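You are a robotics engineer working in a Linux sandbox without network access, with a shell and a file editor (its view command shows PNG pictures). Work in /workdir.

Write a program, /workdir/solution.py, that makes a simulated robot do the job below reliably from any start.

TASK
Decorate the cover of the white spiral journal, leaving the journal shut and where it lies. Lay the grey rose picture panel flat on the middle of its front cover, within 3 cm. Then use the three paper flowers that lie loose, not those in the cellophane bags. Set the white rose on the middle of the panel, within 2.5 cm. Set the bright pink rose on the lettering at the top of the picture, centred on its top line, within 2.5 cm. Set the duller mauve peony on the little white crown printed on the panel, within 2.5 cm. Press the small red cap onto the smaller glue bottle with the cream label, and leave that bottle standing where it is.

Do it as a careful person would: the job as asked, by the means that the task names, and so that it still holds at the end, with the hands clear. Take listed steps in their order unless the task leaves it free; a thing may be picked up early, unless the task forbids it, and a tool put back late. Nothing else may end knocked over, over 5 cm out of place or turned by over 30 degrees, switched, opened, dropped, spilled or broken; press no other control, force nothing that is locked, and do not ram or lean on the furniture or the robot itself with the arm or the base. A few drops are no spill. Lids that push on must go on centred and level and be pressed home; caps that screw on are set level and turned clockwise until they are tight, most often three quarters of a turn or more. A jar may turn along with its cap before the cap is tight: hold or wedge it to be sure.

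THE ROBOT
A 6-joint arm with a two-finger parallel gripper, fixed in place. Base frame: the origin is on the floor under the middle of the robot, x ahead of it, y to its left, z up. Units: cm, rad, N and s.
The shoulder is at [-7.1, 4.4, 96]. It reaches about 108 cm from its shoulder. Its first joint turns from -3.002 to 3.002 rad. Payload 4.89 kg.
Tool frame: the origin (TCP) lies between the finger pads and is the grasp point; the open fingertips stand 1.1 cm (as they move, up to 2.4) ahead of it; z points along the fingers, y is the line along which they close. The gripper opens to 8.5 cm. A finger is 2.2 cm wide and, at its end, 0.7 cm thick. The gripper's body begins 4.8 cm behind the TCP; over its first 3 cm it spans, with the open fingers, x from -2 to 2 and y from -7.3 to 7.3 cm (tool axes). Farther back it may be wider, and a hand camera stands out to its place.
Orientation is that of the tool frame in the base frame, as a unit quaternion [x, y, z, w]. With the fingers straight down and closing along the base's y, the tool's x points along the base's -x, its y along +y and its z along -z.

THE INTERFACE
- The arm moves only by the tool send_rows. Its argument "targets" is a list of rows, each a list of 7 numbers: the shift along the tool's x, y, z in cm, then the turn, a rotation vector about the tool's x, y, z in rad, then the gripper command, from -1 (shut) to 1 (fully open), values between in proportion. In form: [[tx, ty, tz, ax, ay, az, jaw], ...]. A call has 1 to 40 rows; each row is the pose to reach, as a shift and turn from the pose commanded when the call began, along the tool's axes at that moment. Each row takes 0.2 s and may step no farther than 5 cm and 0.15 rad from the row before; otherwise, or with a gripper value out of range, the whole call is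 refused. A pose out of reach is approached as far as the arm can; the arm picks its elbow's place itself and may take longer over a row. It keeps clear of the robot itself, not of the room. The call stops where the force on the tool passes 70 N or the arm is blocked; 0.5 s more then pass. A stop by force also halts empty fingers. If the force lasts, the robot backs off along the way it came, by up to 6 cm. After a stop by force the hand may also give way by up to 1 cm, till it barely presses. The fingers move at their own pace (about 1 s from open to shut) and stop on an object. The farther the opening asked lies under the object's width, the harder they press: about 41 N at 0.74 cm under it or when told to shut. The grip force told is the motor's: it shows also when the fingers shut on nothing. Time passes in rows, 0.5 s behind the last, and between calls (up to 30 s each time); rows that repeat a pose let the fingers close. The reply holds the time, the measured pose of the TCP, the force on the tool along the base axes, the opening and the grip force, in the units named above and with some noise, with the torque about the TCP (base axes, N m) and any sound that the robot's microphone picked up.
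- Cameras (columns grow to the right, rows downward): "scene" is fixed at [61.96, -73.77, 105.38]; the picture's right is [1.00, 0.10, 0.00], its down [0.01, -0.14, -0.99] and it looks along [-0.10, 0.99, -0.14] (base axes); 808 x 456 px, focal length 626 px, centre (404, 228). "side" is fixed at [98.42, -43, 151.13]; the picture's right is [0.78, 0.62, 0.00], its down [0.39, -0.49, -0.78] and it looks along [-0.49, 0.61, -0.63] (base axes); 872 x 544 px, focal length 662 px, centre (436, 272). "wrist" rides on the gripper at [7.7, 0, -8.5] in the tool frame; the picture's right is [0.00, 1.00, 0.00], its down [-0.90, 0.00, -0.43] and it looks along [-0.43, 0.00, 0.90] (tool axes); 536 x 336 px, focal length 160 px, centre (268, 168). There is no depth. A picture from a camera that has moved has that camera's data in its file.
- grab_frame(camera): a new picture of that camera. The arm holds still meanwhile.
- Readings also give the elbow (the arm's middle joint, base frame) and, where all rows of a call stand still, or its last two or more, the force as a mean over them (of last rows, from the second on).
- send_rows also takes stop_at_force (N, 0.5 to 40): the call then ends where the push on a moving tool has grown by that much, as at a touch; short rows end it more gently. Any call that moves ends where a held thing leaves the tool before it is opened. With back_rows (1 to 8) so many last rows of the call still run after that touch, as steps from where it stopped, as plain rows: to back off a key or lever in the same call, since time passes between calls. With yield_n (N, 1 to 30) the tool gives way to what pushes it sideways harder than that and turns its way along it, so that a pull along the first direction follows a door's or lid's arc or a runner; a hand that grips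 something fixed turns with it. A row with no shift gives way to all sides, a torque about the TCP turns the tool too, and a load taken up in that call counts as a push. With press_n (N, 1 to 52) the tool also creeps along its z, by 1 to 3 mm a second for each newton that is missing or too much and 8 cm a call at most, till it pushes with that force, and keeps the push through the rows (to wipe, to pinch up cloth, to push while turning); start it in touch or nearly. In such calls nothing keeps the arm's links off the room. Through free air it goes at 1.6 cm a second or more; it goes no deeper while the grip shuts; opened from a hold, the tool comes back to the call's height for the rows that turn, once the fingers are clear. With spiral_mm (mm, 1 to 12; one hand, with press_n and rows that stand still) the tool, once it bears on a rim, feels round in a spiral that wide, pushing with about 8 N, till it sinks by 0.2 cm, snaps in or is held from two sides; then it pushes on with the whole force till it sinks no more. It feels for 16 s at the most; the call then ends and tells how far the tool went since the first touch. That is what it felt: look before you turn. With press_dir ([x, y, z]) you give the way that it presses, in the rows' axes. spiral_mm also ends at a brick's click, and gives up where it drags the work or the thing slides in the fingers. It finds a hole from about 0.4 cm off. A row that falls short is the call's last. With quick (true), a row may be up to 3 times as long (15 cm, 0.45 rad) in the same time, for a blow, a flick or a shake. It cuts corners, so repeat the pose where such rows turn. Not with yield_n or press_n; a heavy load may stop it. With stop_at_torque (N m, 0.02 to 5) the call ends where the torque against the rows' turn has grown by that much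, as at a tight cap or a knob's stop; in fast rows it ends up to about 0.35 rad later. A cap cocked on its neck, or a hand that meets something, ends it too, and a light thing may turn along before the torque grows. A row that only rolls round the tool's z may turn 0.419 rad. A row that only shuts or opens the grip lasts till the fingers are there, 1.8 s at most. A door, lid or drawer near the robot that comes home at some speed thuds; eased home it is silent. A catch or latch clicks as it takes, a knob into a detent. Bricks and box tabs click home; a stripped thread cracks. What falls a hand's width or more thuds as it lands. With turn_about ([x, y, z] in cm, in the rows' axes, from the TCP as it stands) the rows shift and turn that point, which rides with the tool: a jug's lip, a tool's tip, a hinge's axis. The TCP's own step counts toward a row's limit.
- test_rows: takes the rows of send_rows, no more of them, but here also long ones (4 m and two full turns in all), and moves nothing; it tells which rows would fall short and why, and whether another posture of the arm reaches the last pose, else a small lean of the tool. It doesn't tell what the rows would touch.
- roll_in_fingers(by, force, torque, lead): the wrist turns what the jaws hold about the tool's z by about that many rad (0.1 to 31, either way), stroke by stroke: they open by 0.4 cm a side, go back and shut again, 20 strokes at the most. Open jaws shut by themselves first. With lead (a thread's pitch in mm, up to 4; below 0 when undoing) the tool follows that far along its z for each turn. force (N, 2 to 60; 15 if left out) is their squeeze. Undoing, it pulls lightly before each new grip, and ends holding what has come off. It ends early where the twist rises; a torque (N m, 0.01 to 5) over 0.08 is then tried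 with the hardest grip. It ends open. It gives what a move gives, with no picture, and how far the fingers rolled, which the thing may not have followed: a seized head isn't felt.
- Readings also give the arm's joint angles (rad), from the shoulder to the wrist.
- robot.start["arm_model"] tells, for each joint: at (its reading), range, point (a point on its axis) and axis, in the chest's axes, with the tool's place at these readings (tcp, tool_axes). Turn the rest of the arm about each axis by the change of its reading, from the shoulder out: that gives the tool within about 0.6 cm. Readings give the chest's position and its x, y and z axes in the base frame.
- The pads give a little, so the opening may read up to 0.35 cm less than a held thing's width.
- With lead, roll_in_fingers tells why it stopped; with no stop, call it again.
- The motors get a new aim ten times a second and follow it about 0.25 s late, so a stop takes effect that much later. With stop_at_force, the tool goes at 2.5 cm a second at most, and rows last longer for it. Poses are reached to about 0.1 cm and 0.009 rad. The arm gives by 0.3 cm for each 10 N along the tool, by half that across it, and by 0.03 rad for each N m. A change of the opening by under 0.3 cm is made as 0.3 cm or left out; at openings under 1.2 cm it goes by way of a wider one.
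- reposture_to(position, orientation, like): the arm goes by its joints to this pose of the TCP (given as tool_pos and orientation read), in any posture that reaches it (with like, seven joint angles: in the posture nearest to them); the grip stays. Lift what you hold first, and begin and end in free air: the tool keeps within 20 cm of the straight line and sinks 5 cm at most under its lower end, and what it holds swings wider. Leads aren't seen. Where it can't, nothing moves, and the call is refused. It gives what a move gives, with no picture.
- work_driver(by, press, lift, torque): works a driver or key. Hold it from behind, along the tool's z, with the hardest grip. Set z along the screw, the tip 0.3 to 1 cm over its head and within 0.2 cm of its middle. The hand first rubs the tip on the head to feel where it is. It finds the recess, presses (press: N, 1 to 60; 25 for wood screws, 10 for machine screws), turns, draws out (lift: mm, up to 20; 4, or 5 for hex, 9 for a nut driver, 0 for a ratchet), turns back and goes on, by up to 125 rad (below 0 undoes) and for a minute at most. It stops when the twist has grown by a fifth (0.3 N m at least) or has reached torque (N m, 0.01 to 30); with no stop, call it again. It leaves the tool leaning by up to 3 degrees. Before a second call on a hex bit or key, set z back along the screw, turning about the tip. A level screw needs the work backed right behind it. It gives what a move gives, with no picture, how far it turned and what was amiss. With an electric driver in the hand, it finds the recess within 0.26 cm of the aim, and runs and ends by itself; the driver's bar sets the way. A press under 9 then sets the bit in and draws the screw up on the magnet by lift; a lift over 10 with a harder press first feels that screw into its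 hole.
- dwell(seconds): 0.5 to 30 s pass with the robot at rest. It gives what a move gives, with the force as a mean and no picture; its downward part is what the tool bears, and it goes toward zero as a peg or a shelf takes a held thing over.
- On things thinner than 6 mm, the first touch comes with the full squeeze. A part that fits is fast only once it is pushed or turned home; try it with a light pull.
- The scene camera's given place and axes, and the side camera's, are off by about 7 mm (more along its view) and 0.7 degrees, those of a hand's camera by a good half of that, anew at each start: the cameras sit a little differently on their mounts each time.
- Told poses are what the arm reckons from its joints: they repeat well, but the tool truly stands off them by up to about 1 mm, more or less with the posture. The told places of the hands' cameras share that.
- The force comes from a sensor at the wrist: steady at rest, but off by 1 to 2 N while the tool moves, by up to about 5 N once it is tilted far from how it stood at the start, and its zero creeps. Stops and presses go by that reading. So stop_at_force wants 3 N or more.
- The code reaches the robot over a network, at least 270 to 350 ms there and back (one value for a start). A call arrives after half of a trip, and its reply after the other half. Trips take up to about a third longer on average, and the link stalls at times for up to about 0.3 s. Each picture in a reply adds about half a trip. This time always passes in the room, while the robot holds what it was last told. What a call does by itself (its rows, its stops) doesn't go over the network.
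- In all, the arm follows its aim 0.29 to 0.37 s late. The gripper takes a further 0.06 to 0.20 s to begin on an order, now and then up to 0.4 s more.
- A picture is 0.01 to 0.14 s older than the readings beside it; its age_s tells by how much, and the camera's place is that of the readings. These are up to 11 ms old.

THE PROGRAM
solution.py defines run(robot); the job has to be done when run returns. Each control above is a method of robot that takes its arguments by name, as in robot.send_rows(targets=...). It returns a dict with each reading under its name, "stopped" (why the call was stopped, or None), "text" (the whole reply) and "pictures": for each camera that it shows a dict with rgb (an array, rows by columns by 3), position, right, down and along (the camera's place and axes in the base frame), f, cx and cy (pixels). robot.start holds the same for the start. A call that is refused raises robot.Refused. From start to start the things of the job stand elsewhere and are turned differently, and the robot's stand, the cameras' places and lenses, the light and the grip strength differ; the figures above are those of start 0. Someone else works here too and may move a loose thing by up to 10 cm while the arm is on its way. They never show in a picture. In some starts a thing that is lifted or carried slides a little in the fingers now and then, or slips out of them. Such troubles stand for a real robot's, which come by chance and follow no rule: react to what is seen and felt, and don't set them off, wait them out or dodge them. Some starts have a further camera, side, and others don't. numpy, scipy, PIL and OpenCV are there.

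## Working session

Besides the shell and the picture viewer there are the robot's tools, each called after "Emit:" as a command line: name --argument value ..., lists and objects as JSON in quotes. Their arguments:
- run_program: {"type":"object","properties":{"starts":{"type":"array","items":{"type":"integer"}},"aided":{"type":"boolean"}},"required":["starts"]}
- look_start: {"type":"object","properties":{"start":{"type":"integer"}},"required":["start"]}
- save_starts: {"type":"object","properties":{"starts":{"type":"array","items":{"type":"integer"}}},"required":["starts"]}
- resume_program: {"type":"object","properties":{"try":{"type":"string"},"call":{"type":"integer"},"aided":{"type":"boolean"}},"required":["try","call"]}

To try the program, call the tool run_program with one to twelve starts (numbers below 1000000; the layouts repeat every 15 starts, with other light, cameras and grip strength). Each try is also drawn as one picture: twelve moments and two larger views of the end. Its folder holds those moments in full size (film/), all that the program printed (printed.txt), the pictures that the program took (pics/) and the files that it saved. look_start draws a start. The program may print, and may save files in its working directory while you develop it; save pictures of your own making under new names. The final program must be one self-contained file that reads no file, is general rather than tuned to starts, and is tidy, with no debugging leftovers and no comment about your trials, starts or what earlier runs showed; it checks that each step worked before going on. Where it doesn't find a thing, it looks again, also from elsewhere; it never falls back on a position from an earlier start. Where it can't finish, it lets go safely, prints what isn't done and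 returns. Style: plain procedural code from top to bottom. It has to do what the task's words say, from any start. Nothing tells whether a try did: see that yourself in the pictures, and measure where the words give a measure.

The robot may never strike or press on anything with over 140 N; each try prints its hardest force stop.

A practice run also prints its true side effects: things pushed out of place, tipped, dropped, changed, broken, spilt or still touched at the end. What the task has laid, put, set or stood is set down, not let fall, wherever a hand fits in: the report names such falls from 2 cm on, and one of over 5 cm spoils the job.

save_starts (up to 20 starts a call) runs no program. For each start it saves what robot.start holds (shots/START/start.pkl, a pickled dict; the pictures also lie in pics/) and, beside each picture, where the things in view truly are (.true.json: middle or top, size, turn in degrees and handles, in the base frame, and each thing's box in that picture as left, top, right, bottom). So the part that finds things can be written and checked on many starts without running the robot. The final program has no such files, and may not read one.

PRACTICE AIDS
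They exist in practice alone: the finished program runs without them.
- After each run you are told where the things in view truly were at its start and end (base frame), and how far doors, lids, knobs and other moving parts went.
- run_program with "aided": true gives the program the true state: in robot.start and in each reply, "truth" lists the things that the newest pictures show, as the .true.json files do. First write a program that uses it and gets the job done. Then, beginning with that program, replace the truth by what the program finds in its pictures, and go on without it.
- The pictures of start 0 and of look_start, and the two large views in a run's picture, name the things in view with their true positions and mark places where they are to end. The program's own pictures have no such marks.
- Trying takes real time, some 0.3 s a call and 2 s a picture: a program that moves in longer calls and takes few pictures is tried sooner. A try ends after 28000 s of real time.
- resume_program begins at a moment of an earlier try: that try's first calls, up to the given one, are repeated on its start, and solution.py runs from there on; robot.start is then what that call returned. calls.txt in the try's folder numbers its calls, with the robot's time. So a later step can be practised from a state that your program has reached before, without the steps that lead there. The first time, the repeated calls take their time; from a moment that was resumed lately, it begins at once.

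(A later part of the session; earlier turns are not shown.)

Emit:
run_program --starts '[2006,2007,2008,2009,2010,2011]'

```text
start 2006: the program ran to its end; ended at 411 s after 232 calls; force stops 0; side effects: none; picture: runs/066_start2006/film.png
truly, at the start (base frame, cm): rose picture panel middle [37.3, 57.2, 75.1], turned -90.0 degrees; front of the white journal top [91.0, 26.2, 77.0], turned -90.0 degrees; full-blown white paper rose middle [77.9, 42.5, 76.0], turned -90.0 degrees; full-blown pink paper rose middle [78.7, 45.8, 76.0], turned -90.0 degrees; back of the picture panel, along its top edge top [42.7, 57.2, 75.0], turned 90.0 degrees; paper peony middle [61.3, 42.4, 76.0], turned -90.0 degrees; lower right corner of the picture panel top [33.7, 54.4, 75.1], turned -90.0 degrees; paper glue bottle middle [40.3, 7.2, 80.6], turned 61.0 degrees; white card offcut middle [52.5, 63.0, 75.0], its own corners [[52.2, 68.0, 75.0], [51.5, 58.1, 75.0], [52.9, 58.0, 75.0], [53.6, 67.9, 75.0]], 100% lying open; black card offcut middle [56.5, 62.0, 75.0], its own corners [[54.5, 67.1, 75.0], [56.8, 56.5, 75.0], [58.5, 56.9, 75.0], [56.3, 67.5, 75.0]], 100% lying open
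truly, at the end (base frame, cm): rose picture panel middle [91.3, 26.5, 77.1], turned -89.0 degrees; front of the white journal top [91.0, 26.2, 77.0], turned -90.0 degrees; full-blown white paper rose middle [91.6, 26.5, 78.0], turned -102.0 degrees; full-blown pink paper rose middle [96.3, 26.8, 78.0], turned -169.0 degrees; back of the picture panel, along its top edge top [96.7, 26.6, 77.0], turned 91.0 degrees; paper peony middle [86.2, 22.8, 78.0], turned -141.0 degrees; lower right corner of the picture panel top [87.7, 23.6, 77.2], turned -89.0 degrees; paper glue bottle middle [40.3, 7.3, 80.6], turned 61.0 degrees; red nozzle cap middle [40.3, 7.3, 85.7], turned 163.0 degrees; ivory paper rosebud middle [65.6, 2.4, 75.7], turned -12.0 degrees; small pale pink paper rose middle [66.6, -0.1, 75.9], turned 89.0 degrees; small pale pink paper rose middle [67.8, 2.8, 75.9], turned -120.0 degrees; small pale pink paper rose middle [69.6, 3.8, 76.4], turned 119.0 degrees; pale pink paper rosebud middle [68.9, 0.8, 75.8], turned 155.0 degrees; small pale pink paper rose middle [70.0, -1.2, 75.9], turned 96.0 degrees; small ivory paper rose middle [71.3, 4.6, 75.8], turned 30.0 degrees
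truly, parts that move: white journal cover turns from 0 (shut) to 180 (open) degrees: -0 at the start, -0 to -0 on the way, -0 at the end; first chipboard page of the white journal turns from 0 (shut) to 180 (open) degrees: -0 at the start, -0 to -0 on the way, -0 at the end; second chipboard page of the white journal turns from 0 (shut) to 180 (open) degrees: -0 at the start, -0 to -0 on the way, -0 at the end; third chipboard page of the white journal turns from 0 (shut) to 180 (open) degrees: -0 at the start, -0 to -0 on the way, -0 at the end; fourth chipboard page of the white journal turns from 0 (shut) to 180 (open) degrees: -0 at the start, -0 to -0 on the way, -0 at the end; fifth chipboard page of the white journal turns from 0 (shut) to 180 (open) degrees: -0 at the start, -0 to -0 on the way, -0 at the end; sixth chipboard page of the white journal turns from 0 (shut) to 180 (open) degrees: -0 at the start, -0 to -0 on the way, -0 at the end; seventh chipboard page of the white journal turns from 0 (shut) to 180 (open) degrees: -0 at the start, -0 to -0 on the way, -0 at the end
All done.

start 2007: the program ran to its end; ended at 416 s after 243 calls; force stops 0; side effects: none; picture: runs/066_start2007/film.png
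truly, at the start (base frame, cm): rose picture panel middle [41.7, 53.0, 75.1], turned -90.0 degrees; front of the white journal top [91.0, 21.2, 77.0], turned -90.0 degrees; full-blown white paper rose middle [77.9, 37.5, 76.0], turned -90.0 degrees; full-blown pink paper rose middle [78.7, 40.8, 76.0], turned -90.0 degrees; back of the picture panel, along its top edge top [47.1, 53.0, 75.0], turned 90.0 degrees; paper peony middle [69.9, 38.3, 76.0], turned -90.0 degrees; lower right corner of the picture panel top [38.1, 50.2, 75.1], turned -90.0 degrees; paper glue bottle middle [36.9, 24.2, 80.6], turned -21.0 degrees
truly, at the end (base frame, cm): rose picture panel middle [91.8, 21.4, 77.1], turned -90.0 degrees; front of the white journal top [91.0, 21.2, 77.0], turned -90.0 degrees; full-blown white paper rose middle [92.2, 21.2, 78.0], turned -98.0 degrees; full-blown pink paper rose middle [96.7, 21.3, 78.0], turned -171.0 degrees; back of the picture panel, along its top edge top [97.2, 21.4, 77.0], turned 90.0 degrees; paper peony middle [88.8, 17.1, 78.0], turned -78.0 degrees; lower right corner of the picture panel top [88.2, 18.5, 77.2], turned -90.0 degrees; paper glue bottle middle [36.9, 24.1, 80.6], turned -20.0 degrees; red nozzle cap middle [36.9, 24.1, 85.7], turned -53.0 degrees; card sheet middle [65.9, 21.1, 75.2], its own corners [[51.7, 31.8, 75.2], [52.2, 9.8, 75.2], [80.2, 10.4, 75.2], [79.6, 32.4, 75.2]], 100% lying open; white card offcut middle [52.5, 58.0, 75.0], its own corners [[52.2, 63.0, 75.0], [51.5, 53.1, 75.0], [52.9, 53.0, 75.0], [53.6, 62.9, 75.0]], 100% lying open
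truly, parts that move: white journal cover turns from 0 (shut) to 180 (open) degrees: -0 at the start, -0 to -0 on the way, -0 at the end; first chipboard page of the white journal turns from 0 (shut) to 180 (open) degrees: -0 at the start, -0 to -0 on the way, -0 at the end; second chipboard page of the white journal turns from 0 (shut) to 180 (open) degrees: -0 at the start, -0 to -0 on the way, -0 at the end; third chipboard page of the white journal turns from 0 (shut) to 180 (open) degrees: -0 at the start, -0 to -0 on the way, -0 at the end; fourth chipboard page of the white journal turns from 0 (shut) to 180 (open) degrees: -0 at the start, -0 to -0 on the way, -0 at the end; fifth chipboard page of the white journal turns from 0 (shut) to 180 (open) degrees: -0 at the start, -0 to -0 on the way, -0 at the end; sixth chipboard page of the white journal turns from 0 (shut) to 180 (open) degrees: -0 at the start, -0 to -0 on the way, -0 at the end; seventh chipboard page of the white journal turns from 0 (shut) to 180 (open) degrees: -0 at the start, -0 to -0 on the way, -0 at the end
All done.

start 2008: the program ran to its end; ended at 664 s after 389 calls; force stops 0; side effects: none; picture: runs/066_start2008/film.png
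truly, at the start (base frame, cm): rose picture panel middle [37.3, 51.5, 75.1], turned -90.0 degrees; front of the white journal top [91.0, 21.2, 77.0], turned -90.0 degrees; full-blown white paper rose middle [79.8, 35.4, 76.0], turned 67.0 degrees; full-blown pink paper rose middle [78.7, 40.8, 76.0], turned -90.0 degrees; back of the picture panel, along its top edge top [42.7, 51.5, 75.0], turned 90.0 degrees; paper peony middle [59.9, 37.0, 76.0], turned -90.0 degrees; lower right corner of the picture panel top [33.7, 48.7, 75.1], turned -90.0 degrees; paper glue bottle middle [44.9, 9.2, 80.6], turned 44.0 degrees; white card offcut middle [52.5, 58.0, 75.0], its own corners [[52.2, 63.0, 75.0], [51.5, 53.1, 75.0], [52.9, 53.0, 75.0], [53.6, 62.9, 75.0]], 100% lying open; black card offcut middle [56.5, 57.0, 75.0], its own corners [[54.5, 62.1, 75.0], [56.8, 51.5, 75.0], [58.5, 51.9, 75.0], [56.3, 62.5, 75.0]], 100% lying open; card sheet middle [65.9, 21.1, 75.2], its own corners [[51.7, 31.8, 75.2], [52.2, 9.8, 75.2], [80.2, 10.4, 75.2], [79.6, 32.4, 75.2]], 100% lying open
truly, at the end (base frame, cm): rose picture panel middle [92.2, 21.4, 77.1], turned -90.0 degrees; front of the white journal top [91.0, 21.2, 77.0], turned -90.0 degrees; full-blown white paper rose middle [92.5, 21.5, 78.0], turned 54.0 degrees; full-blown pink paper rose middle [97.2, 21.5, 78.0], turned -169.0 degrees; back of the picture panel, along its top edge top [97.6, 21.3, 77.0], turned 90.0 degrees; paper peony middle [88.9, 17.1, 78.0], turned -89.0 degrees; lower right corner of the picture panel top [88.6, 18.6, 77.2], turned -90.0 degrees; paper glue bottle middle [44.8, 9.1, 80.6], turned 44.0 degrees; red nozzle cap middle [44.8, 9.1, 85.7], turned -136.0 degrees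; ivory paper rosebud middle [65.6, -2.6, 75.7], turned -12.0 degrees; card sheet middle [65.9, 21.1, 75.2], its own corners [[51.7, 31.8, 75.2], [52.2, 9.8, 75.2], [80.2, 10.4, 75.2], [79.6, 32.4, 75.2]], 100% lying open; small pale pink paper rose middle [67.8, -2.2, 75.9], turned -120.0 degrees; small pale pink paper rose middle [66.6, -5.1, 75.9], turned 89.0 degrees; small pale pink paper rose middle [69.6, -1.2, 76.4], turned 119.0 degrees; pale pink paper rosebud middle [68.9, -4.2, 75.8], turned 155.0 degrees; small ivory paper rose middle [71.3, -0.4, 75.8], turned 30.0 degrees
truly, parts that move: white journal cover turns from 0 (shut) to 180 (open) degrees: -0 at the start, -0 to -0 on the way, -0 at the end; second chipboard page of the white journal turns from 0 (shut) to 180 (open) degrees: -0 at the start, -0 to -0 on the way, -0 at the end; third chipboard page of the white journal turns from 0 (shut) to 180 (open) degrees: -0 at the start, -0 to -0 on the way, -0 at the end; fourth chipboard page of the white journal turns from 0 (shut) to 180 (open) degrees: -0 at the start, -0 to -0 on the way, -0 at the end; fifth chipboard page of the white journal turns from 0 (shut) to 180 (open) degrees: -0 at the start, -0 to -0 on the way, -0 at the end; sixth chipboard page of the white journal turns from 0 (shut) to 180 (open) degrees: -0 at the start, -0 to -0 on the way, -0 at the end; seventh chipboard page of the white journal turns from 0 (shut) to 180 (open) degrees: -0 at the start, -0 to -0 on the way, -0 at the end; eighth chipboard page of the white journal turns from 0 (shut) to 180 (open) degrees: -0 at the start, -0 to -0 on the way, -0 at the end
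Trouble: the white rose is not in the fingers
Trouble: the cap is not in the fingers
All done.

start 2009: the program ran to its end; ended at 392 s after 225 calls; force stops 0; side effects: none; picture: runs/066_start2009/film.png
truly, at the start (base frame, cm): rose picture panel middle [38.9, 59.9, 75.1], turned -90.0 degrees; front of the white journal top [96.0, 26.2, 77.0], turned -90.0 degrees; full-blown white paper rose middle [82.9, 42.5, 76.0], turned -90.0 degrees; full-blown pink paper rose middle [83.7, 45.8, 76.0], turned -90.0 degrees; back of the picture panel, along its top edge top [44.3, 59.9, 75.0], turned 90.0 degrees; paper peony middle [67.1, 44.8, 76.0], turned -90.0 degrees; lower right corner of the picture panel top [35.3, 57.1, 75.1], turned -90.0 degrees; paper glue bottle middle [40.9, 17.5, 80.6], turned 85.0 degrees; red nozzle cap middle [49.0, 0.0, 76.4], turned -90.0 degrees; tacky glue bottle middle [72.0, -23.0, 81.5], turned 85.0 degrees; small pale pink paper rose middle [71.6, -0.1, 75.9], turned 89.0 degrees; ivory paper rosebud middle [70.6, 2.4, 75.7], turned -12.0 degrees; lamp shade middle [94.2, -16.5, 106.4], turned to 0.0 degrees (shut -35.0, open 20.0); small pale pink paper rose middle [72.8, 2.8, 75.9], turned -120.0 degrees; small pale pink paper rose middle [75.0, -1.2, 75.9], turned 96.0 degrees; small pale pink paper rose middle [74.6, 3.8, 76.4], turned 119.0 degrees
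truly, at the end (base frame, cm): rose picture panel middle [95.9, 26.5, 77.1], turned -90.0 degrees; front of the white journal top [96.0, 26.2, 77.0], turned -90.0 degrees; full-blown white paper rose middle [96.3, 26.6, 78.0], turned -122.0 degrees; full-blown pink paper rose middle [100.8, 26.5, 78.0], turned -179.0 degrees; back of the picture panel, along its top edge top [101.3, 26.5, 77.0], turned 90.0 degrees; paper peony middle [92.7, 22.1, 78.0], turned -91.0 degrees; lower right corner of the picture panel top [92.3, 23.7, 77.2], turned -90.0 degrees; paper glue bottle middle [41.1, 17.7, 80.6], turned 85.0 degrees; red nozzle cap middle [41.1, 17.7, 85.7], turned -63.0 degrees; card sheet middle [70.9, 26.1, 75.2], its own corners [[56.6, 36.8, 75.2], [57.2, 14.8, 75.2], [85.2, 15.5, 75.2], [84.6, 37.5, 75.2]], 100% lying open; ivory paper rosebud middle [70.6, 2.4, 75.7], turned -12.0 degrees; small pale pink paper rose middle [72.8, 2.8, 75.9], turned -120.0 degrees; small pale pink paper rose middle [71.6, -0.1, 75.9], turned 89.0 degrees; small pale pink paper rose middle [74.6, 3.8, 76.4], turned 119.0 degrees; pale pink paper rosebud middle [73.9, 0.8, 75.8], turned 155.0 degrees; small ivory paper rose middle [76.3, 4.6, 75.8], turned 30.0 degrees
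truly, parts that move: lamp shade turns from -35 (shut) to 20 (open) degrees: 0 at the start, 0 to 0 on the way, 0 at the end; white journal cover turns from 0 (shut) to 180 (open) degrees: -0 at the start, -0 to -0 on the way, -0 at the end; first chipboard page of the white journal turns from 0 (shut) to 180 (open) degrees: -0 at the start, -0 to -0 on the way, -0 at the end; second chipboard page of the white journal turns from 0 (shut) to 180 (open) degrees: -0 at the start, -0 to -0 on the way, -0 at the end; third chipboard page of the white journal turns from 0 (shut) to 180 (open) degrees: -0 at the start, -0 to -0 on the way, -0 at the end; fourth chipboard page of the white journal turns from 0 (shut) to 180 (open) degrees: -0 at the start, -0 to -0 on the way, -0 at the end; fifth chipboard page of the white journal turns from 0 (shut) to 180 (open) degrees: -0 at the start, -0 to -0 on the way, -0 at the end; sixth chipboard page of the white journal turns from 0 (shut) to 180 (open) degrees: -0 at the start, -0 to -0 on the way, -0 at the end
All done.

start 2010: the program ran to its end; ended at 427 s after 232 calls; force stops 0; side effects: none; picture: runs/066_start2010/film.png
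truly, at the start (base frame, cm): rose picture panel middle [37.4, 58.8, 75.1], turned -90.0 degrees; front of the white journal top [91.0, 26.2, 77.0], turned -90.0 degrees; full-blown white paper rose middle [77.9, 42.5, 76.0], turned -90.0 degrees; full-blown pink paper rose middle [78.7, 45.8, 76.0], turned -90.0 degrees; back of the picture panel, along its top edge top [42.8, 58.8, 75.0], turned 90.0 degrees; paper peony middle [58.5, 41.4, 76.0], turned -90.0 degrees; lower right corner of the picture panel top [33.8, 56.0, 75.1], turned -90.0 degrees; paper glue bottle middle [34.7, 12.8, 80.6], turned 157.0 degrees; card sheet middle [65.9, 26.1, 75.2], its own corners [[51.6, 36.8, 75.2], [52.2, 14.8, 75.2], [80.2, 15.5, 75.2], [79.6, 37.5, 75.2]], 100% lying open; red nozzle cap middle [44.0, 0.0, 76.4], turned -90.0 degrees; ivory paper rosebud middle [65.6, 2.4, 75.7], turned -12.0 degrees; small pale pink paper rose middle [67.8, 2.8, 75.9], turned -120.0 degrees; small pale pink paper rose middle [69.6, 3.8, 76.4], turned 119.0 degrees; craft mat middle [74.2, 20.9, 75.1], turned -90.0 degrees; small pale pink paper rose middle [66.6, -0.1, 75.9], turned 89.0 degrees; small ivory paper rose middle [71.3, 4.6, 75.8], turned 30.0 degrees
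truly, at the end (base frame, cm): rose picture panel middle [90.8, 26.5, 77.1], turned -89.0 degrees; front of the white journal top [91.0, 26.2, 77.0], turned -90.0 degrees; full-blown white paper rose middle [91.2, 26.5, 78.0], turned -95.0 degrees; full-blown pink paper rose middle [95.6, 26.8, 78.0], turned -159.0 degrees; back of the picture panel, along its top edge top [96.2, 26.6, 77.0], turned 91.0 degrees; paper peony middle [87.6, 22.1, 78.0], turned -91.0 degrees; lower right corner of the picture panel top [87.3, 23.6, 77.2], turned -89.0 degrees; paper glue bottle middle [34.7, 12.8, 80.6], turned 157.0 degrees; red nozzle cap middle [34.7, 12.8, 85.7], turned 173.0 degrees; ivory paper rosebud middle [65.6, 2.4, 75.7], turned -12.0 degrees; gold stud middle [60.1, -7.9, 75.4], turned -90.0 degrees; small pale pink paper rose middle [66.6, -0.1, 75.9], turned 89.0 degrees; card sheet middle [65.9, 26.1, 75.2], its own corners [[51.6, 36.8, 75.2], [52.2, 14.8, 75.2], [80.2, 15.5, 75.2], [79.6, 37.5, 75.2]], 100% lying open; small pale pink paper rose middle [67.8, 2.8, 75.9], turned -120.0 degrees; small pale pink paper rose middle [69.6, 3.8, 76.4], turned 119.0 degrees; pale pink paper rosebud middle [68.9, 0.8, 75.8], turned 155.0 degrees
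truly, parts that move: white journal cover turns from 0 (shut) to 180 (open) degrees: -0 at the start, -0 to -0 on the way, -0 at the end; second chipboard page of the white journal turns from 0 (shut) to 180 (open) degrees: -0 at the start, -0 to -0 on the way, -0 at the end; third chipboard page of the white journal turns from 0 (shut) to 180 (open) degrees: -0 at the start, -0 to -0 on the way, -0 at the end; fourth chipboard page of the white journal turns from 0 (shut) to 180 (open) degrees: -0 at the start, -0 to -0 on the way, -0 at the end; fifth chipboard page of the white journal turns from 0 (shut) to 180 (open) degrees: -0 at the start, -0 to -0 on the way, -0 at the end; sixth chipboard page of the white journal turns from 0 (shut) to 180 (open) degrees: -0 at the start, -0 to -0 on the way, -0 at the end; seventh chipboard page of the white journal turns from 0 (shut) to 180 (open) degrees: -0 at the start, -0 to -0 on the way, -0 at the end; eighth chipboard page of the white journal turns from 0 (shut) to 180 (open) degrees: -0 at the start, -0 to -0 on the way, -0 at the end
All done.

start 2011: the program ran to its end; ended at 492 s after 287 calls; force stops 0; side effects: none; picture: runs/066_start2011/film.png
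truly, at the start (base frame, cm): rose picture panel middle [48.9, 52.2, 75.1], turned -90.0 degrees; front of the white journal top [96.0, 21.2, 77.0], turned -90.0 degrees; full-blown white paper rose middle [82.9, 37.5, 76.0], turned -90.0 degrees; full-blown pink paper rose middle [83.7, 40.8, 76.0], turned -90.0 degrees; back of the picture panel, along its top edge top [54.3, 52.2, 75.0], turned 90.0 degrees; paper peony middle [70.7, 38.3, 76.0], turned -90.0 degrees; lower right corner of the picture panel top [45.3, 49.4, 75.1], turned -90.0 degrees; paper glue bottle middle [41.4, 13.4, 80.6], turned -144.0 degrees
truly, at the end (base frame, cm): rose picture panel middle [95.7, 21.4, 77.1], turned -89.0 degrees; front of the white journal top [96.0, 21.2, 77.0], turned -90.0 degrees; full-blown white paper rose middle [96.3, 21.3, 78.0], turned -125.0 degrees; full-blown pink paper rose middle [100.8, 21.7, 78.0], turned -168.0 degrees; back of the picture panel, along its top edge top [101.1, 21.5, 77.0], turned 91.0 degrees; paper peony middle [92.7, 17.0, 78.0], turned -84.0 degrees; lower right corner of the picture panel top [92.1, 18.6, 77.2], turned -89.0 degrees; paper glue bottle middle [41.3, 13.3, 80.6], turned -144.0 degrees; red nozzle cap middle [41.3, 13.3, 85.7], turned -69.0 degrees; card sheet middle [70.9, 21.1, 75.2], its own corners [[56.7, 31.8, 75.2], [57.2, 9.8, 75.2], [85.2, 10.4, 75.2], [84.6, 32.4, 75.2]], 100% lying open; ivory paper rosebud middle [70.6, -2.6, 75.7], turned -12.0 degrees; small pale pink paper rose middle [72.8, -2.2, 75.9], turned -120.0 degrees; small pale pink paper rose middle [71.6, -5.1, 75.9], turned 89.0 degrees; small pale pink paper rose middle [74.6, -1.2, 76.4], turned 119.0 degrees; pale pink paper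 rosebud middle [73.9, -4.2, 75.8], turned 155.0 degrees; small ivory paper rose middle [76.3, -0.4, 75.8], turned 30.0 degrees
truly, parts that move: white journal cover turns from 0 (shut) to 180 (open) degrees: -0 at the start, -0 to -0 on the way, -0 at the end; first chipboard page of the white journal turns from 0 (shut) to 180 (open) degrees: -0 at the start, -0 to -0 on the way, -0 at the end; second chipboard page of the white journal turns from 0 (shut) to 180 (open) degrees: -0 at the start, -0 to -0 on the way, -0 at the end; third chipboard page of the white journal turns from 0 (shut) to 180 (open) degrees: -0 at the start, -0 to -0 on the way, -0 at the end; fourth chipboard page of the white journal turns from 0 (shut) to 180 (open) degrees: -0 at the start, -0 to -0 on the way, -0 at the end; fifth chipboard page of the white journal turns from 0 (shut) to 180 (open) degrees: -0 at the start, -0 to -0 on the way, -0 at the end; sixth chipboard page of the white journal turns from 0 (shut) to 180 (open) degrees: -0 at the start, -0 to -0 on the way, -0 at the end; seventh chipboard page of the white journal turns from 0 (shut) to 180 (open) degrees: -0 at the start, -0 to -0 on the way, -0 at the end
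Trouble: the white rose is no longer where it was seen
Trouble: the mauve peony is no longer where it was seen
Trouble: the mauve peony is no longer where it was seen
All done.
```

View /workdir/runs/066_start2008/film.png

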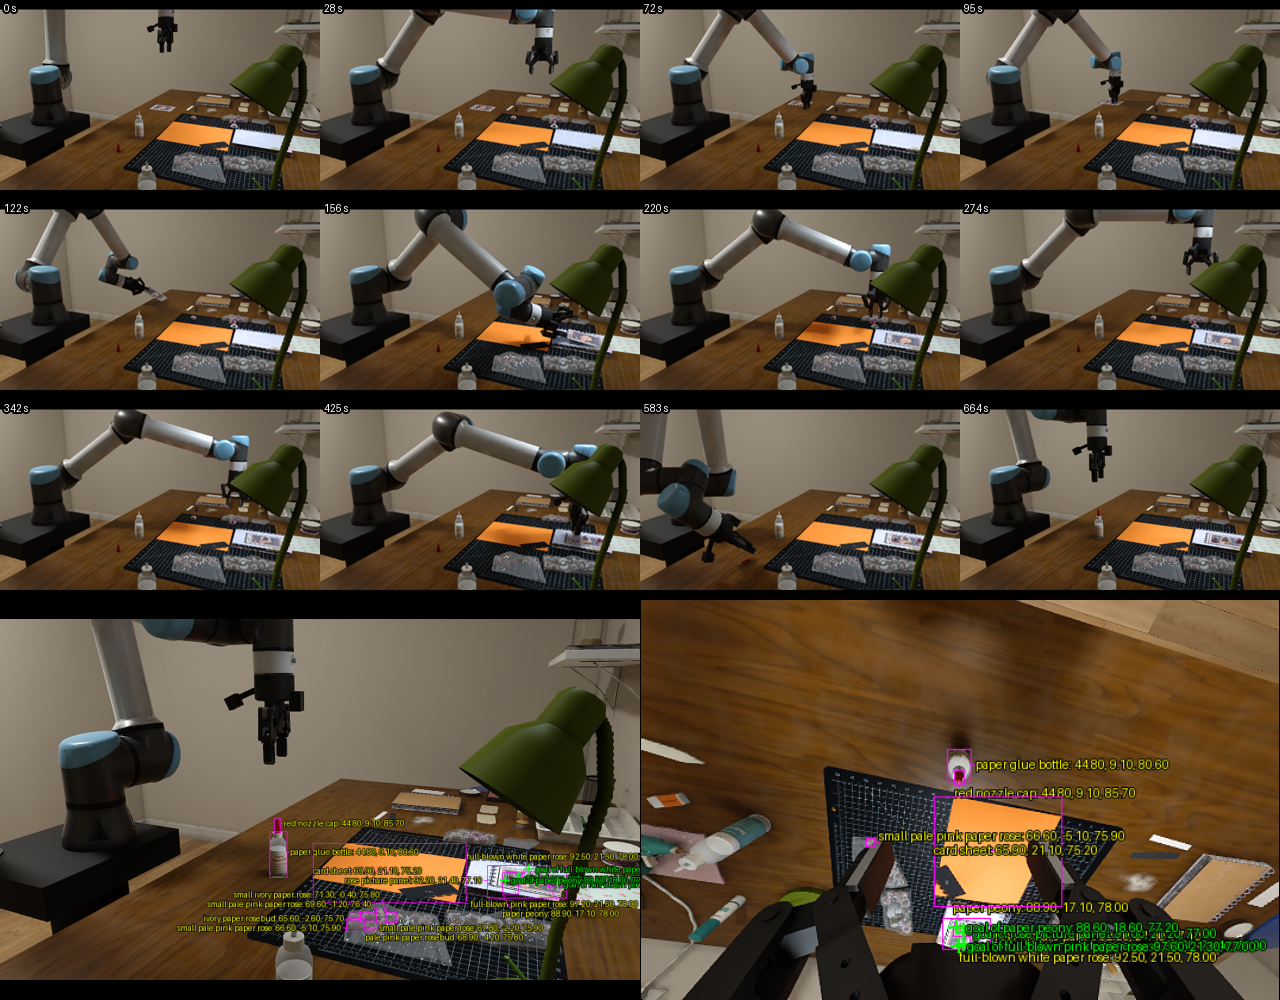

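Emit:
run_program --starts '[2012,2013,2014,2015,2016,2017,2018,2019]'

```text
start 2012: the program ran to its end; ended at 393 s after 226 calls; force stops 0; side effects: none; picture: runs/067_start2012/film.png
truly, at the start (base frame, cm): rose picture panel middle [28.0, 51.2, 75.1], turned -90.0 degrees; front of the white journal top [91.0, 21.2, 77.0], turned -90.0 degrees; full-blown white paper rose middle [77.9, 37.5, 76.0], turned -90.0 degrees; full-blown pink paper rose middle [78.7, 40.8, 76.0], turned -90.0 degrees; back of the picture panel, along its top edge top [33.4, 51.2, 75.0], turned 90.0 degrees; paper peony middle [54.1, 40.5, 76.0], turned -90.0 degrees; lower right corner of the picture panel top [24.4, 48.4, 75.1], turned -90.0 degrees; paper glue bottle middle [30.9, -14.9, 80.6], turned -172.0 degrees; red nozzle cap middle [44.0, -5.0, 76.4], turned -90.0 degrees; ivory paper rosebud middle [65.6, -2.6, 75.7], turned -12.0 degrees; small pale pink paper rose middle [67.8, -2.2, 75.9], turned -120.0 degrees; small pale pink paper rose middle [66.6, -5.1, 75.9], turned 89.0 degrees; small pale pink paper rose middle [69.6, -1.2, 76.4], turned 119.0 degrees; pale pink paper rosebud middle [68.9, -4.2, 75.8], turned 155.0 degrees; small ivory paper rose middle [71.3, -0.4, 75.8], turned 30.0 degrees; medium pale pink paper rose middle [71.0, -3.4, 76.0], turned -117.0 degrees
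truly, at the end (base frame, cm): rose picture panel middle [90.9, 21.4, 77.1], turned -90.0 degrees; front of the white journal top [91.0, 21.2, 77.0], turned -90.0 degrees; full-blown white paper rose middle [91.2, 21.5, 78.0], turned -98.0 degrees; full-blown pink paper rose middle [95.8, 21.5, 78.0], turned -169.0 degrees; back of the picture panel, along its top edge top [96.2, 21.4, 77.0], turned 90.0 degrees; paper peony middle [85.7, 18.5, 78.0], turned -166.0 degrees; lower right corner of the picture panel top [87.2, 18.6, 77.2], turned -90.0 degrees; paper glue bottle middle [31.0, -15.0, 80.6], turned -172.0 degrees; red nozzle cap middle [31.0, -15.0, 85.7], turned -122.0 degrees; tacky glue bottle middle [67.0, -28.0, 81.5], turned 85.0 degrees; ivory paper rosebud middle [65.6, -2.6, 75.7], turned -12.0 degrees; small pale pink paper rose middle [66.6, -5.1, 75.9], turned 89.0 degrees; bone folder middle [54.5, -43.3, 75.2], turned 82.0 degrees
truly, parts that move: white journal cover turns from 0 (shut) to 180 (open) degrees: -0 at the start, -0 to -0 on the way, -0 at the end; first chipboard page of the white journal turns from 0 (shut) to 180 (open) degrees: -0 at the start, -0 to -0 on the way, -0 at the end; second chipboard page of the white journal turns from 0 (shut) to 180 (open) degrees: -0 at the start, -0 to -0 on the way, -0 at the end; third chipboard page of the white journal turns from 0 (shut) to 180 (open) degrees: -0 at the start, -0 to -0 on the way, -0 at the end; fourth chipboard page of the white journal turns from 0 (shut) to 180 (open) degrees: -0 at the start, -0 to -0 on the way, -0 at the end; fifth chipboard page of the white journal turns from 0 (shut) to 180 (open) degrees: -0 at the start, -0 to -0 on the way, -0 at the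 end; sixth chipboard page of the white journal turns from 0 (shut) to 180 (open) degrees: -0 at the start, -0 to -0 on the way, -0 at the end; seventh chipboard page of the white journal turns from 0 (shut) to 180 (open) degrees: -0 at the start, -0 to -0 on the way, -0 at the end
All done.

start 2013: the program ran to its end; ended at 971 s after 562 calls; force stops 0; side effects: none; picture: runs/067_start2013/film.png
truly, at the start (base frame, cm): rose picture panel middle [44.3, 57.8, 75.1], turned -90.0 degrees; front of the white journal top [96.0, 26.2, 77.0], turned -90.0 degrees; full-blown white paper rose middle [82.9, 42.5, 76.0], turned -90.0 degrees; full-blown pink paper rose middle [83.7, 45.8, 76.0], turned -90.0 degrees; back of the picture panel, along its top edge top [49.7, 57.8, 75.0], turned 90.0 degrees; paper peony middle [68.7, 44.0, 76.0], turned -90.0 degrees; lower right corner of the picture panel top [40.7, 55.0, 75.1], turned -90.0 degrees; paper glue bottle middle [33.7, 17.9, 80.6], turned -131.0 degrees
truly, at the end (base frame, cm): rose picture panel middle [96.6, 26.4, 77.1], turned -90.0 degrees; front of the white journal top [96.0, 26.2, 77.0], turned -90.0 degrees; full-blown white paper rose middle [88.8, 40.3, 76.0], turned -166.0 degrees; full-blown pink paper rose middle [101.4, 26.5, 78.0], turned -177.0 degrees; back of the picture panel, along its top edge top [102.0, 26.4, 77.0], turned 90.0 degrees; paper peony middle [94.7, 22.8, 78.0], turned -47.0 degrees; lower right corner of the picture panel top [93.0, 23.6, 77.2], turned -90.0 degrees; paper glue bottle middle [33.7, 18.0, 80.6], turned -132.0 degrees; red nozzle cap middle [33.7, 18.0, 85.7], turned -57.0 degrees
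truly, parts that move: white journal cover turns from 0 (shut) to 180 (open) degrees: -0 at the start, -0 to -0 on the way, -0 at the end; first chipboard page of the white journal turns from 0 (shut) to 180 (open) degrees: -0 at the start, -0 to -0 on the way, -0 at the end; second chipboard page of the white journal turns from 0 (shut) to 180 (open) degrees: -0 at the start, -0 to -0 on the way, -0 at the end; third chipboard page of the white journal turns from 0 (shut) to 180 (open) degrees: -0 at the start, -0 to -0 on the way, -0 at the end; fourth chipboard page of the white journal turns from 0 (shut) to 180 (open) degrees: -0 at the start, -0 to -0 on the way, -0 at the end; fifth chipboard page of the white journal turns from 0 (shut) to 180 (open) degrees: -0 at the start, -0 to -0 on the way, -0 at the end; sixth chipboard page of the white journal turns from 0 (shut) to 180 (open) degrees: -0 at the start, -0 to -0 on the way, -0 at the end; seventh chipboard page of the white journal turns from 0 (shut) to 180 (open) degrees: -0 at the start, -0 to -0 on the way, -0 at the end
Trouble: the white rose is not in the fingers
Trouble: the white rose is nowhere to be seen
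Trouble: the white rose is nowhere to be seen
Trouble: the white rose is nowhere to be seen
Trouble: the white rose is nowhere to be seen
Trouble: the white rose is nowhere to be seen
Trouble: the white rose is nowhere to be seen
Trouble: the pink rose is not in the fingers
Not done: white rose

start 2014: the program ran to its end; ended at 411 s after 237 calls; force stops 0; side effects: none; picture: runs/067_start2014/film.png
truly, at the start (base frame, cm): rose picture panel middle [44.6, 53.1, 75.1], turned -90.0 degrees; front of the white journal top [96.0, 21.2, 77.0], turned -90.0 degrees; full-blown white paper rose middle [82.9, 37.5, 76.0], turned -90.0 degrees; full-blown pink paper rose middle [83.7, 40.8, 76.0], turned -90.0 degrees; back of the picture panel, along its top edge top [50.0, 53.1, 75.0], turned 90.0 degrees; paper peony middle [72.9, 37.6, 76.0], turned -90.0 degrees; lower right corner of the picture panel top [41.0, 50.3, 75.1], turned -90.0 degrees; paper glue bottle middle [52.8, 13.9, 80.6], turned 124.0 degrees; card sheet middle [70.9, 21.1, 75.2], its own corners [[56.6, 31.8, 75.2], [57.2, 9.8, 75.2], [85.2, 10.5, 75.2], [84.6, 32.5, 75.2]], 100% lying open; red nozzle cap middle [49.0, -5.0, 76.4], turned -90.0 degrees
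truly, at the end (base frame, cm): rose picture panel middle [95.9, 21.5, 77.1], turned -90.0 degrees; front of the white journal top [96.0, 21.2, 77.0], turned -90.0 degrees; full-blown white paper rose middle [96.3, 21.5, 78.0], turned -151.0 degrees; full-blown pink paper rose middle [100.8, 21.7, 78.0], turned -170.0 degrees; back of the picture panel, along its top edge top [101.3, 21.5, 77.0], turned 90.0 degrees; paper peony middle [93.9, 17.9, 78.0], turned -49.0 degrees; lower right corner of the picture panel top [92.3, 18.7, 77.2], turned -90.0 degrees; paper glue bottle middle [52.7, 14.0, 80.6], turned 124.0 degrees; red nozzle cap middle [52.7, 14.0, 85.7], turned -73.0 degrees; card sheet middle [70.9, 21.1, 75.2], its own corners [[56.6, 31.8, 75.2], [57.2, 9.8, 75.2], [85.2, 10.5, 75.2], [84.6, 32.5, 75.2]], 100% lying open; ivory paper rosebud middle [70.6, -2.6, 75.7], turned -12.0 degrees; small pale pink paper rose middle [72.8, -2.2, 75.9], turned -120.0 degrees; small pale pink paper rose middle [74.6, -1.2, 76.4], turned 119.0 degrees; small pale pink paper rose middle [71.6, -5.1, 75.9], turned 89.0 degrees; craft mat middle [79.2, 15.9, 75.1], turned -90.0 degrees; small ivory paper rose middle [76.3, -0.4, 75.8], turned 30.0 degrees
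truly, parts that move: white journal cover turns from 0 (shut) to 180 (open) degrees: -0 at the start, -0 to -0 on the way, -0 at the end; first chipboard page of the white journal turns from 0 (shut) to 180 (open) degrees: -0 at the start, -0 to -0 on the way, -0 at the end; second chipboard page of the white journal turns from 0 (shut) to 180 (open) degrees: -0 at the start, -0 to -0 on the way, -0 at the end; third chipboard page of the white journal turns from 0 (shut) to 180 (open) degrees: -0 at the start, -0 to -0 on the way, -0 at the end; fourth chipboard page of the white journal turns from 0 (shut) to 180 (open) degrees: -0 at the start, -0 to -0 on the way, -0 at the end; fifth chipboard page of the white journal turns from 0 (shut) to 180 (open) degrees: -0 at the start, -0 to -0 on the way, -0 at the end; sixth chipboard page of the white journal turns from 0 (shut) to 180 (open) degrees: -0 at the start, -0 to -0 on the way, -0 at the end; seventh chipboard page of the white journal turns from 0 (shut) to 180 (open) degrees: -0 at the start, -0 to -0 on the way, -0 at the end
All done.

start 2015: the program ran to its end; ended at 409 s after 241 calls; force stops 0; side effects: none; picture: runs/067_start2015/film.png
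truly, at the start (base frame, cm): rose picture panel middle [37.9, 53.4, 75.1], turned -90.0 degrees; front of the white journal top [91.0, 21.2, 77.0], turned -90.0 degrees; full-blown white paper rose middle [77.9, 37.5, 76.0], turned -90.0 degrees; full-blown pink paper rose middle [78.7, 40.8, 76.0], turned -90.0 degrees; back of the picture panel, along its top edge top [43.3, 53.4, 75.0], turned 90.0 degrees; paper peony middle [62.3, 39.9, 76.0], turned -90.0 degrees; lower right corner of the picture panel top [34.3, 50.6, 75.1], turned -90.0 degrees; paper glue bottle middle [47.9, 2.6, 80.6], turned 63.0 degrees
truly, at the end (base frame, cm): rose picture panel middle [90.9, 21.4, 77.1], turned -90.0 degrees; front of the white journal top [91.0, 21.2, 77.0], turned -90.0 degrees; full-blown white paper rose middle [91.2, 21.3, 78.0], turned -98.0 degrees; full-blown pink paper rose middle [95.8, 21.4, 78.0], turned -172.0 degrees; back of the picture panel, along its top edge top [96.3, 21.4, 77.0], turned 90.0 degrees; paper peony middle [88.5, 17.5, 78.0], turned -55.0 degrees; lower right corner of the picture panel top [87.3, 18.6, 77.2], turned -90.0 degrees; paper glue bottle middle [47.9, 2.6, 80.6], turned 63.0 degrees; red nozzle cap middle [47.9, 2.6, 85.7], turned -147.0 degrees; ivory paper rosebud middle [65.6, -2.6, 75.7], turned -12.0 degrees; small pale pink paper rose middle [66.6, -5.1, 75.9], turned 89.0 degrees; gold stud middle [60.1, -12.9, 75.4], turned -90.0 degrees; small pale pink paper rose middle [67.8, -2.2, 75.9], turned -120.0 degrees; small pale pink paper rose middle [69.6, -1.2, 76.4], turned 119.0 degrees; pale pink paper rosebud middle [68.9, -4.2, 75.8], turned 155.0 degrees; small ivory paper rose middle [71.3, -0.4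, 75.8], turned 30.0 degrees
truly, parts that move: white journal cover turns from 0 (shut) to 180 (open) degrees: -0 at the start, -0 to -0 on the way, -0 at the end; first chipboard page of the white journal turns from 0 (shut) to 180 (open) degrees: -0 at the start, -0 to -0 on the way, -0 at the end; second chipboard page of the white journal turns from 0 (shut) to 180 (open) degrees: -0 at the start, -0 to -0 on the way, -0 at the end; third chipboard page of the white journal turns from 0 (shut) to 180 (open) degrees: -0 at the start, -0 to -0 on the way, -0 at the end; fourth chipboard page of the white journal turns from 0 (shut) to 180 (open) degrees: -0 at the start, -0 to -0 on the way, -0 at the end; fifth chipboard page of the white journal turns from 0 (shut) to 180 (open) degrees: -0 at the start, -0 to -0 on the way, -0 at the end; sixth chipboard page of the white journal turns from 0 (shut) to 180 (open) degrees: -0 at the start, -0 to -0 on the way, -0 at the end; seventh chipboard page of the white journal turns from 0 (shut) to 180 (open) degrees: -0 at the start, -0 to -0 on the way, -0 at the end
All done.

start 2016: the program ran to its end; ended at 426 s after 232 calls; force stops 0; side effects: none; picture: runs/067_start2016/film.png
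truly, at the start (base frame, cm): rose picture panel middle [41.0, 52.8, 75.1], turned -90.0 degrees; front of the white journal top [96.0, 21.2, 77.0], turned -90.0 degrees; full-blown white paper rose middle [82.9, 37.5, 76.0], turned -90.0 degrees; full-blown pink paper rose middle [83.7, 40.8, 76.0], turned -90.0 degrees; back of the picture panel, along its top edge top [46.4, 52.8, 75.0], turned 90.0 degrees; paper peony middle [64.4, 36.9, 76.0], turned -90.0 degrees; lower right corner of the picture panel top [37.4, 50.0, 75.1], turned -90.0 degrees; paper glue bottle middle [36.1, 0.0, 80.6], turned -90.0 degrees; white card offcut middle [57.5, 58.0, 75.0], its own corners [[57.2, 63.0, 75.0], [56.5, 53.0, 75.0], [57.9, 53.0, 75.0], [58.6, 62.9, 75.0]], 100% lying open; black card offcut middle [61.5, 57.0, 75.0], its own corners [[59.5, 62.1, 75.0], [61.8, 51.5, 75.0], [63.5, 51.9, 75.0], [61.3, 62.5, 75.0]], 100% lying open
truly, at the end (base frame, cm): rose picture panel middle [96.0, 21.4, 77.1], turned -90.0 degrees; front of the white journal top [96.0, 21.2, 77.0], turned -90.0 degrees; full-blown white paper rose middle [96.3, 21.4, 78.0], turned -126.0 degrees; full-blown pink paper rose middle [101.0, 21.6, 78.0], turned -171.0 degrees; back of the picture panel, along its top edge top [101.4, 21.4, 77.0], turned 90.0 degrees; paper peony middle [92.6, 17.1, 78.0], turned -91.0 degrees; lower right corner of the picture panel top [92.4, 18.6, 77.2], turned -90.0 degrees; paper glue bottle middle [36.0, 0.2, 80.6], turned -89.0 degrees; red nozzle cap middle [36.0, 0.2, 85.7], turned 134.0 degrees; ivory paper rosebud middle [70.6, -2.6, 75.7], turned -12.0 degrees; small pale pink paper rose middle [71.6, -5.1, 75.9], turned 89.0 degrees; small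 pale pink paper rose middle [72.8, -2.2, 75.9], turned -120.0 degrees
truly, parts that move: white journal cover turns from 0 (shut) to 180 (open) degrees: -0 at the start, -0 to -0 on the way, -0 at the end; first chipboard page of the white journal turns from 0 (shut) to 180 (open) degrees: -0 at the start, -0 to -0 on the way, -0 at the end; second chipboard page of the white journal turns from 0 (shut) to 180 (open) degrees: -0 at the start, -0 to -0 on the way, -0 at the end; third chipboard page of the white journal turns from 0 (shut) to 180 (open) degrees: -0 at the start, -0 to -0 on the way, -0 at the end; fourth chipboard page of the white journal turns from 0 (shut) to 180 (open) degrees: -0 at the start, -0 to -0 on the way, -0 at the end; fifth chipboard page of the white journal turns from 0 (shut) to 180 (open) degrees: -0 at the start, -0 to -0 on the way, -0 at the end; sixth chipboard page of the white journal turns from 0 (shut) to 180 (open) degrees: -0 at the start, -0 to -0 on the way, -0 at the end; seventh chipboard page of the white journal turns from 0 (shut) to 180 (open) degrees: -0 at the start, -0 to -0 on the way, -0 at the end
All done.

start 2017: the program ran to its end; ended at 396 s after 227 calls; force stops 0; side effects: none; picture: runs/067_start2017/film.png
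truly, at the start (base frame, cm): rose picture panel middle [40.1, 54.9, 75.1], turned -90.0 degrees; front of the white journal top [96.0, 21.2, 77.0], turned -90.0 degrees; full-blown white paper rose middle [82.9, 37.5, 76.0], turned -90.0 degrees; full-blown pink paper rose middle [83.7, 40.8, 76.0], turned -90.0 degrees; back of the picture panel, along its top edge top [45.5, 54.9, 75.0], turned 90.0 degrees; paper peony middle [92.4, 37.4, 76.0], turned -90.0 degrees; lower right corner of the picture panel top [36.5, 52.1, 75.1], turned -90.0 degrees; paper glue bottle middle [31.0, 13.0, 80.6], turned -178.0 degrees
truly, at the end (base frame, cm): rose picture panel middle [96.2, 21.5, 77.1], turned -89.0 degrees; front of the white journal top [96.0, 21.2, 77.0], turned -90.0 degrees; full-blown white paper rose middle [93.6, 22.1, 78.0], turned -129.0 degrees; full-blown pink paper rose middle [101.4, 21.8, 78.0], turned 180.0 degrees; back of the picture panel, along its top edge top [101.6, 21.5, 77.0], turned 91.0 degrees; paper peony middle [91.9, 17.3, 78.0], turned -122.0 degrees; lower right corner of the picture panel top [92.6, 18.6, 77.2], turned -89.0 degrees; paper glue bottle middle [31.1, 13.0, 80.6], turned -178.0 degrees; red nozzle cap middle [31.1, 13.0, 85.7], turned -63.0 degrees
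truly, parts that move: white journal cover turns from 0 (shut) to 180 (open) degrees: -0 at the start, -0 to -0 on the way, -0 at the end; first chipboard page of the white journal turns from 0 (shut) to 180 (open) degrees: -0 at the start, -0 to -0 on the way, -0 at the end; second chipboard page of the white journal turns from 0 (shut) to 180 (open) degrees: -0 at the start, -0 to -0 on the way, -0 at the end; third chipboard page of the white journal turns from 0 (shut) to 180 (open) degrees: -0 at the start, -0 to -0 on the way, -0 at the end; fourth chipboard page of the white journal turns from 0 (shut) to 180 (open) degrees: -0 at the start, -0 to -0 on the way, -0 at the end; fifth chipboard page of the white journal turns from 0 (shut) to 180 (open) degrees: -0 at the start, -0 to -0 on the way, -0 at the end; sixth chipboard page of the white journal turns from 0 (shut) to 180 (open) degrees: -0 at the start, -0 to -0 on the way, -0 at the end; seventh chipboard page of the white journal turns from 0 (shut) to 180 (open) degrees: -0 at the start, -0 to -0 on the way, -0 at the end
All done.

start 2018: the program ran to its end; ended at 501 s after 285 calls; force stops 0; side effects: none; picture: runs/067_start2018/film.png
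truly, at the start (base frame, cm): rose picture panel middle [38.4, 49.5, 75.1], turned -90.0 degrees; front of the white journal top [96.0, 16.2, 77.0], turned -90.0 degrees; full-blown white paper rose middle [82.9, 32.5, 76.0], turned -90.0 degrees; full-blown pink paper rose middle [83.7, 35.8, 76.0], turned -90.0 degrees; back of the picture panel, along its top edge top [43.8, 49.5, 75.0], turned 90.0 degrees; paper peony middle [66.9, 35.1, 76.0], turned -90.0 degrees; lower right corner of the picture panel top [34.8, 46.7, 75.1], turned -90.0 degrees; paper glue bottle middle [41.9, 9.1, 80.6], turned 149.0 degrees; white card offcut middle [57.5, 53.0, 75.0], its own corners [[57.2, 58.0, 75.0], [56.5, 48.0, 75.0], [57.9, 48.0, 75.0], [58.6, 57.9, 75.0]], 100% lying open; card sheet middle [70.9, 16.1, 75.2], its own corners [[56.7, 26.8, 75.2], [57.2, 4.8, 75.2], [85.2, 5.4, 75.2], [84.6, 27.4, 75.2]], 100% lying open; black card offcut middle [61.5, 52.0, 75.0], its own corners [[59.5, 57.1, 75.0], [61.8, 46.5, 75.0], [63.5, 46.9, 75.0], [61.3, 57.5, 75.0]], 100% lying open
truly, at the end (base frame, cm): rose picture panel middle [96.1, 16.3, 77.1], turned -91.0 degrees; front of the white journal top [96.0, 16.2, 77.0], turned -90.0 degrees; full-blown white paper rose middle [96.3, 16.3, 78.0], turned -128.0 degrees; full-blown pink paper rose middle [101.0, 16.4, 78.0], turned -173.0 degrees; back of the picture panel, along its top edge top [101.4, 16.3, 77.0], turned 89.0 degrees; paper peony middle [93.6, 12.3, 78.0], turned -61.0 degrees; lower right corner of the picture panel top [92.4, 13.6, 77.2], turned -91.0 degrees; paper glue bottle middle [42.0, 9.1, 80.6], turned 149.0 degrees; red nozzle cap middle [42.0, 9.1, 85.7], turned -76.0 degrees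; card sheet middle [70.9, 16.1, 75.2], its own corners [[56.7, 26.8, 75.2], [57.2, 4.8, 75.2], [85.2, 5.4, 75.2], [84.6, 27.4, 75.2]], 100% lying open; ivory paper rosebud middle [70.6, -7.6, 75.7], turned -12.0 degrees; small pale pink paper rose middle [72.8, -7.2, 75.9], turned -120.0 degrees; small pale pink paper rose middle [71.6, -10.1, 75.9], turned 89.0 degrees; small pale pink paper rose middle [74.6, -6.2, 76.4], turned 119.0 degrees; pale pink paper rosebud middle [73.9, -9.2, 75.8], turned 155.0 degrees; small ivory paper rose middle [76.3, -5.4, 75.8], turned 30.0 degrees
truly, parts that move: brown journal cover turns from 0 (shut) to 180 (open) degrees: -0 at the start, -0 to -0 on the way, -0 at the end; first chipboard page of the brown journal turns from 0 (shut) to 180 (open) degrees: -0 at the start, -0 to -0 on the way, -0 at the end; second chipboard page of the brown journal turns from 0 (shut) to 180 (open) degrees: -0 at the start, -0 to -0 on the way, -0 at the end; white journal cover turns from 0 (shut) to 180 (open) degrees: -0 at the start, -0 to -0 on the way, -0 at the end; first chipboard page of the white journal turns from 0 (shut) to 180 (open) degrees: -0 at the start, -0 to -0 on the way, -0 at the end; second chipboard page of the white journal turns from 0 (shut) to 180 (open) degrees: -0 at the start, -0 to -0 on the way, -0 at the end; third chipboard page of the white journal turns from 0 (shut) to 180 (open) degrees: -0 at the start, -0 to -0 on the way, -0 at the end; fourth chipboard page of the white journal turns from 0 (shut) to 180 (open) degrees: -0 at the start, -0 to -0 on the way, -0 at the end
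Trouble: the panel is not in the fingers
All done.

start 2019: the program ran to its end; ended at 391 s after 220 calls; force stops 0; side effects: none; picture: runs/067_start2019/film.png
truly, at the start (base frame, cm): rose picture panel middle [39.7, 52.6, 75.1], turned -90.0 degrees; front of the white journal top [96.0, 21.2, 77.0], turned -90.0 degrees; full-blown white paper rose middle [84.0, 35.3, 76.0], turned 47.0 degrees; full-blown pink paper rose middle [83.7, 40.8, 76.0], turned -90.0 degrees; back of the picture panel, along its top edge top [45.1, 52.6, 75.0], turned 90.0 degrees; paper peony middle [65.0, 40.5, 76.0], turned -90.0 degrees; lower right corner of the picture panel top [36.1, 49.8, 75.1], turned -90.0 degrees; paper glue bottle middle [43.7, -5.8, 80.6], turned -21.0 degrees; red nozzle cap middle [49.0, -5.0, 76.4], turned -90.0 degrees; ivory paper rosebud middle [70.6, -2.6, 75.7], turned -12.0 degrees; small pale pink paper rose middle [71.6, -5.1, 75.9], turned 89.0 degrees; small pale pink paper rose middle [72.8, -2.2, 75.9], turned -120.0 degrees; pale pink paper rosebud middle [73.9, -4.2, 75.8], turned 155.0 degrees; small pale pink paper rose middle [74.6, -1.2, 76.4], turned 119.0 degrees; small pale pink paper rose middle [75.0, -6.2, 75.9], turned 96.0 degrees; medium pale pink paper rose middle [76.0, -3.4, 76.0], turned -117.0 degrees
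truly, at the end (base frame, cm): rose picture panel middle [96.0, 21.5, 77.1], turned -90.0 degrees; front of the white journal top [96.0, 21.2, 77.0], turned -90.0 degrees; full-blown white paper rose middle [96.3, 21.7, 78.0], turned 61.0 degrees; full-blown pink paper rose middle [101.2, 21.6, 78.0], turned -170.0 degrees; back of the picture panel, along its top edge top [101.4, 21.5, 77.0], turned 90.0 degrees; paper peony middle [93.1, 17.2, 78.0], turned -76.0 degrees; lower right corner of the picture panel top [92.4, 18.8, 77.2], turned -90.0 degrees; paper glue bottle middle [43.7, -5.9, 80.6], turned -21.0 degrees; red nozzle cap middle [43.7, -5.9, 85.7], turned 52.0 degrees; ivory paper rosebud middle [70.6, -2.6, 75.7], turned -12.0 degrees; small pale pink paper rose middle [71.6, -5.1, 75.9], turned 89.0 degrees; small pale pink paper rose middle [72.8, -2.2, 75.9], turned -120.0 degrees; pale pink paper rosebud middle [73.9, -4.2, 75.8], turned 155.0 degrees; small pale pink paper rose middle [74.6, -1.2, 76.4], turned 119.0 degrees; small pale pink paper rose middle [75.0, -6.2, 75.9], turned 96.0 degrees; medium pale pink paper rose middle [76.0, -3.4, 76.0], turned -117.0 degrees
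truly, parts that move: white journal cover turns from 0 (shut) to 180 (open) degrees: -0 at the start, -0 to -0 on the way, -0 at the end; first chipboard page of the white journal turns from 0 (shut) to 180 (open) degrees: -0 at the start, -0 to -0 on the way, -0 at the end; second chipboard page of the white journal turns from 0 (shut) to 180 (open) degrees: -0 at the start, -0 to -0 on the way, -0 at the end; third chipboard page of the white journal turns from 0 (shut) to 180 (open) degrees: -0 at the start, -0 to -0 on the way, -0 at the end; fourth chipboard page of the white journal turns from 0 (shut) to 180 (open) degrees: -0 at the start, -0 to -0 on the way, -0 at the end; fifth chipboard page of the white journal turns from 0 (shut) to 180 (open) degrees: -0 at the start, -0 to -0 on the way, -0 at the end; sixth chipboard page of the white journal turns from 0 (shut) to 180 (open) degrees: -0 at the start, -0 to -0 on the way, -0 at the end; seventh chipboard page of the white journal turns from 0 (shut) to 180 (open) degrees: -0 at the start, -0 to -0 on the way, -0 at the end
All done.
```

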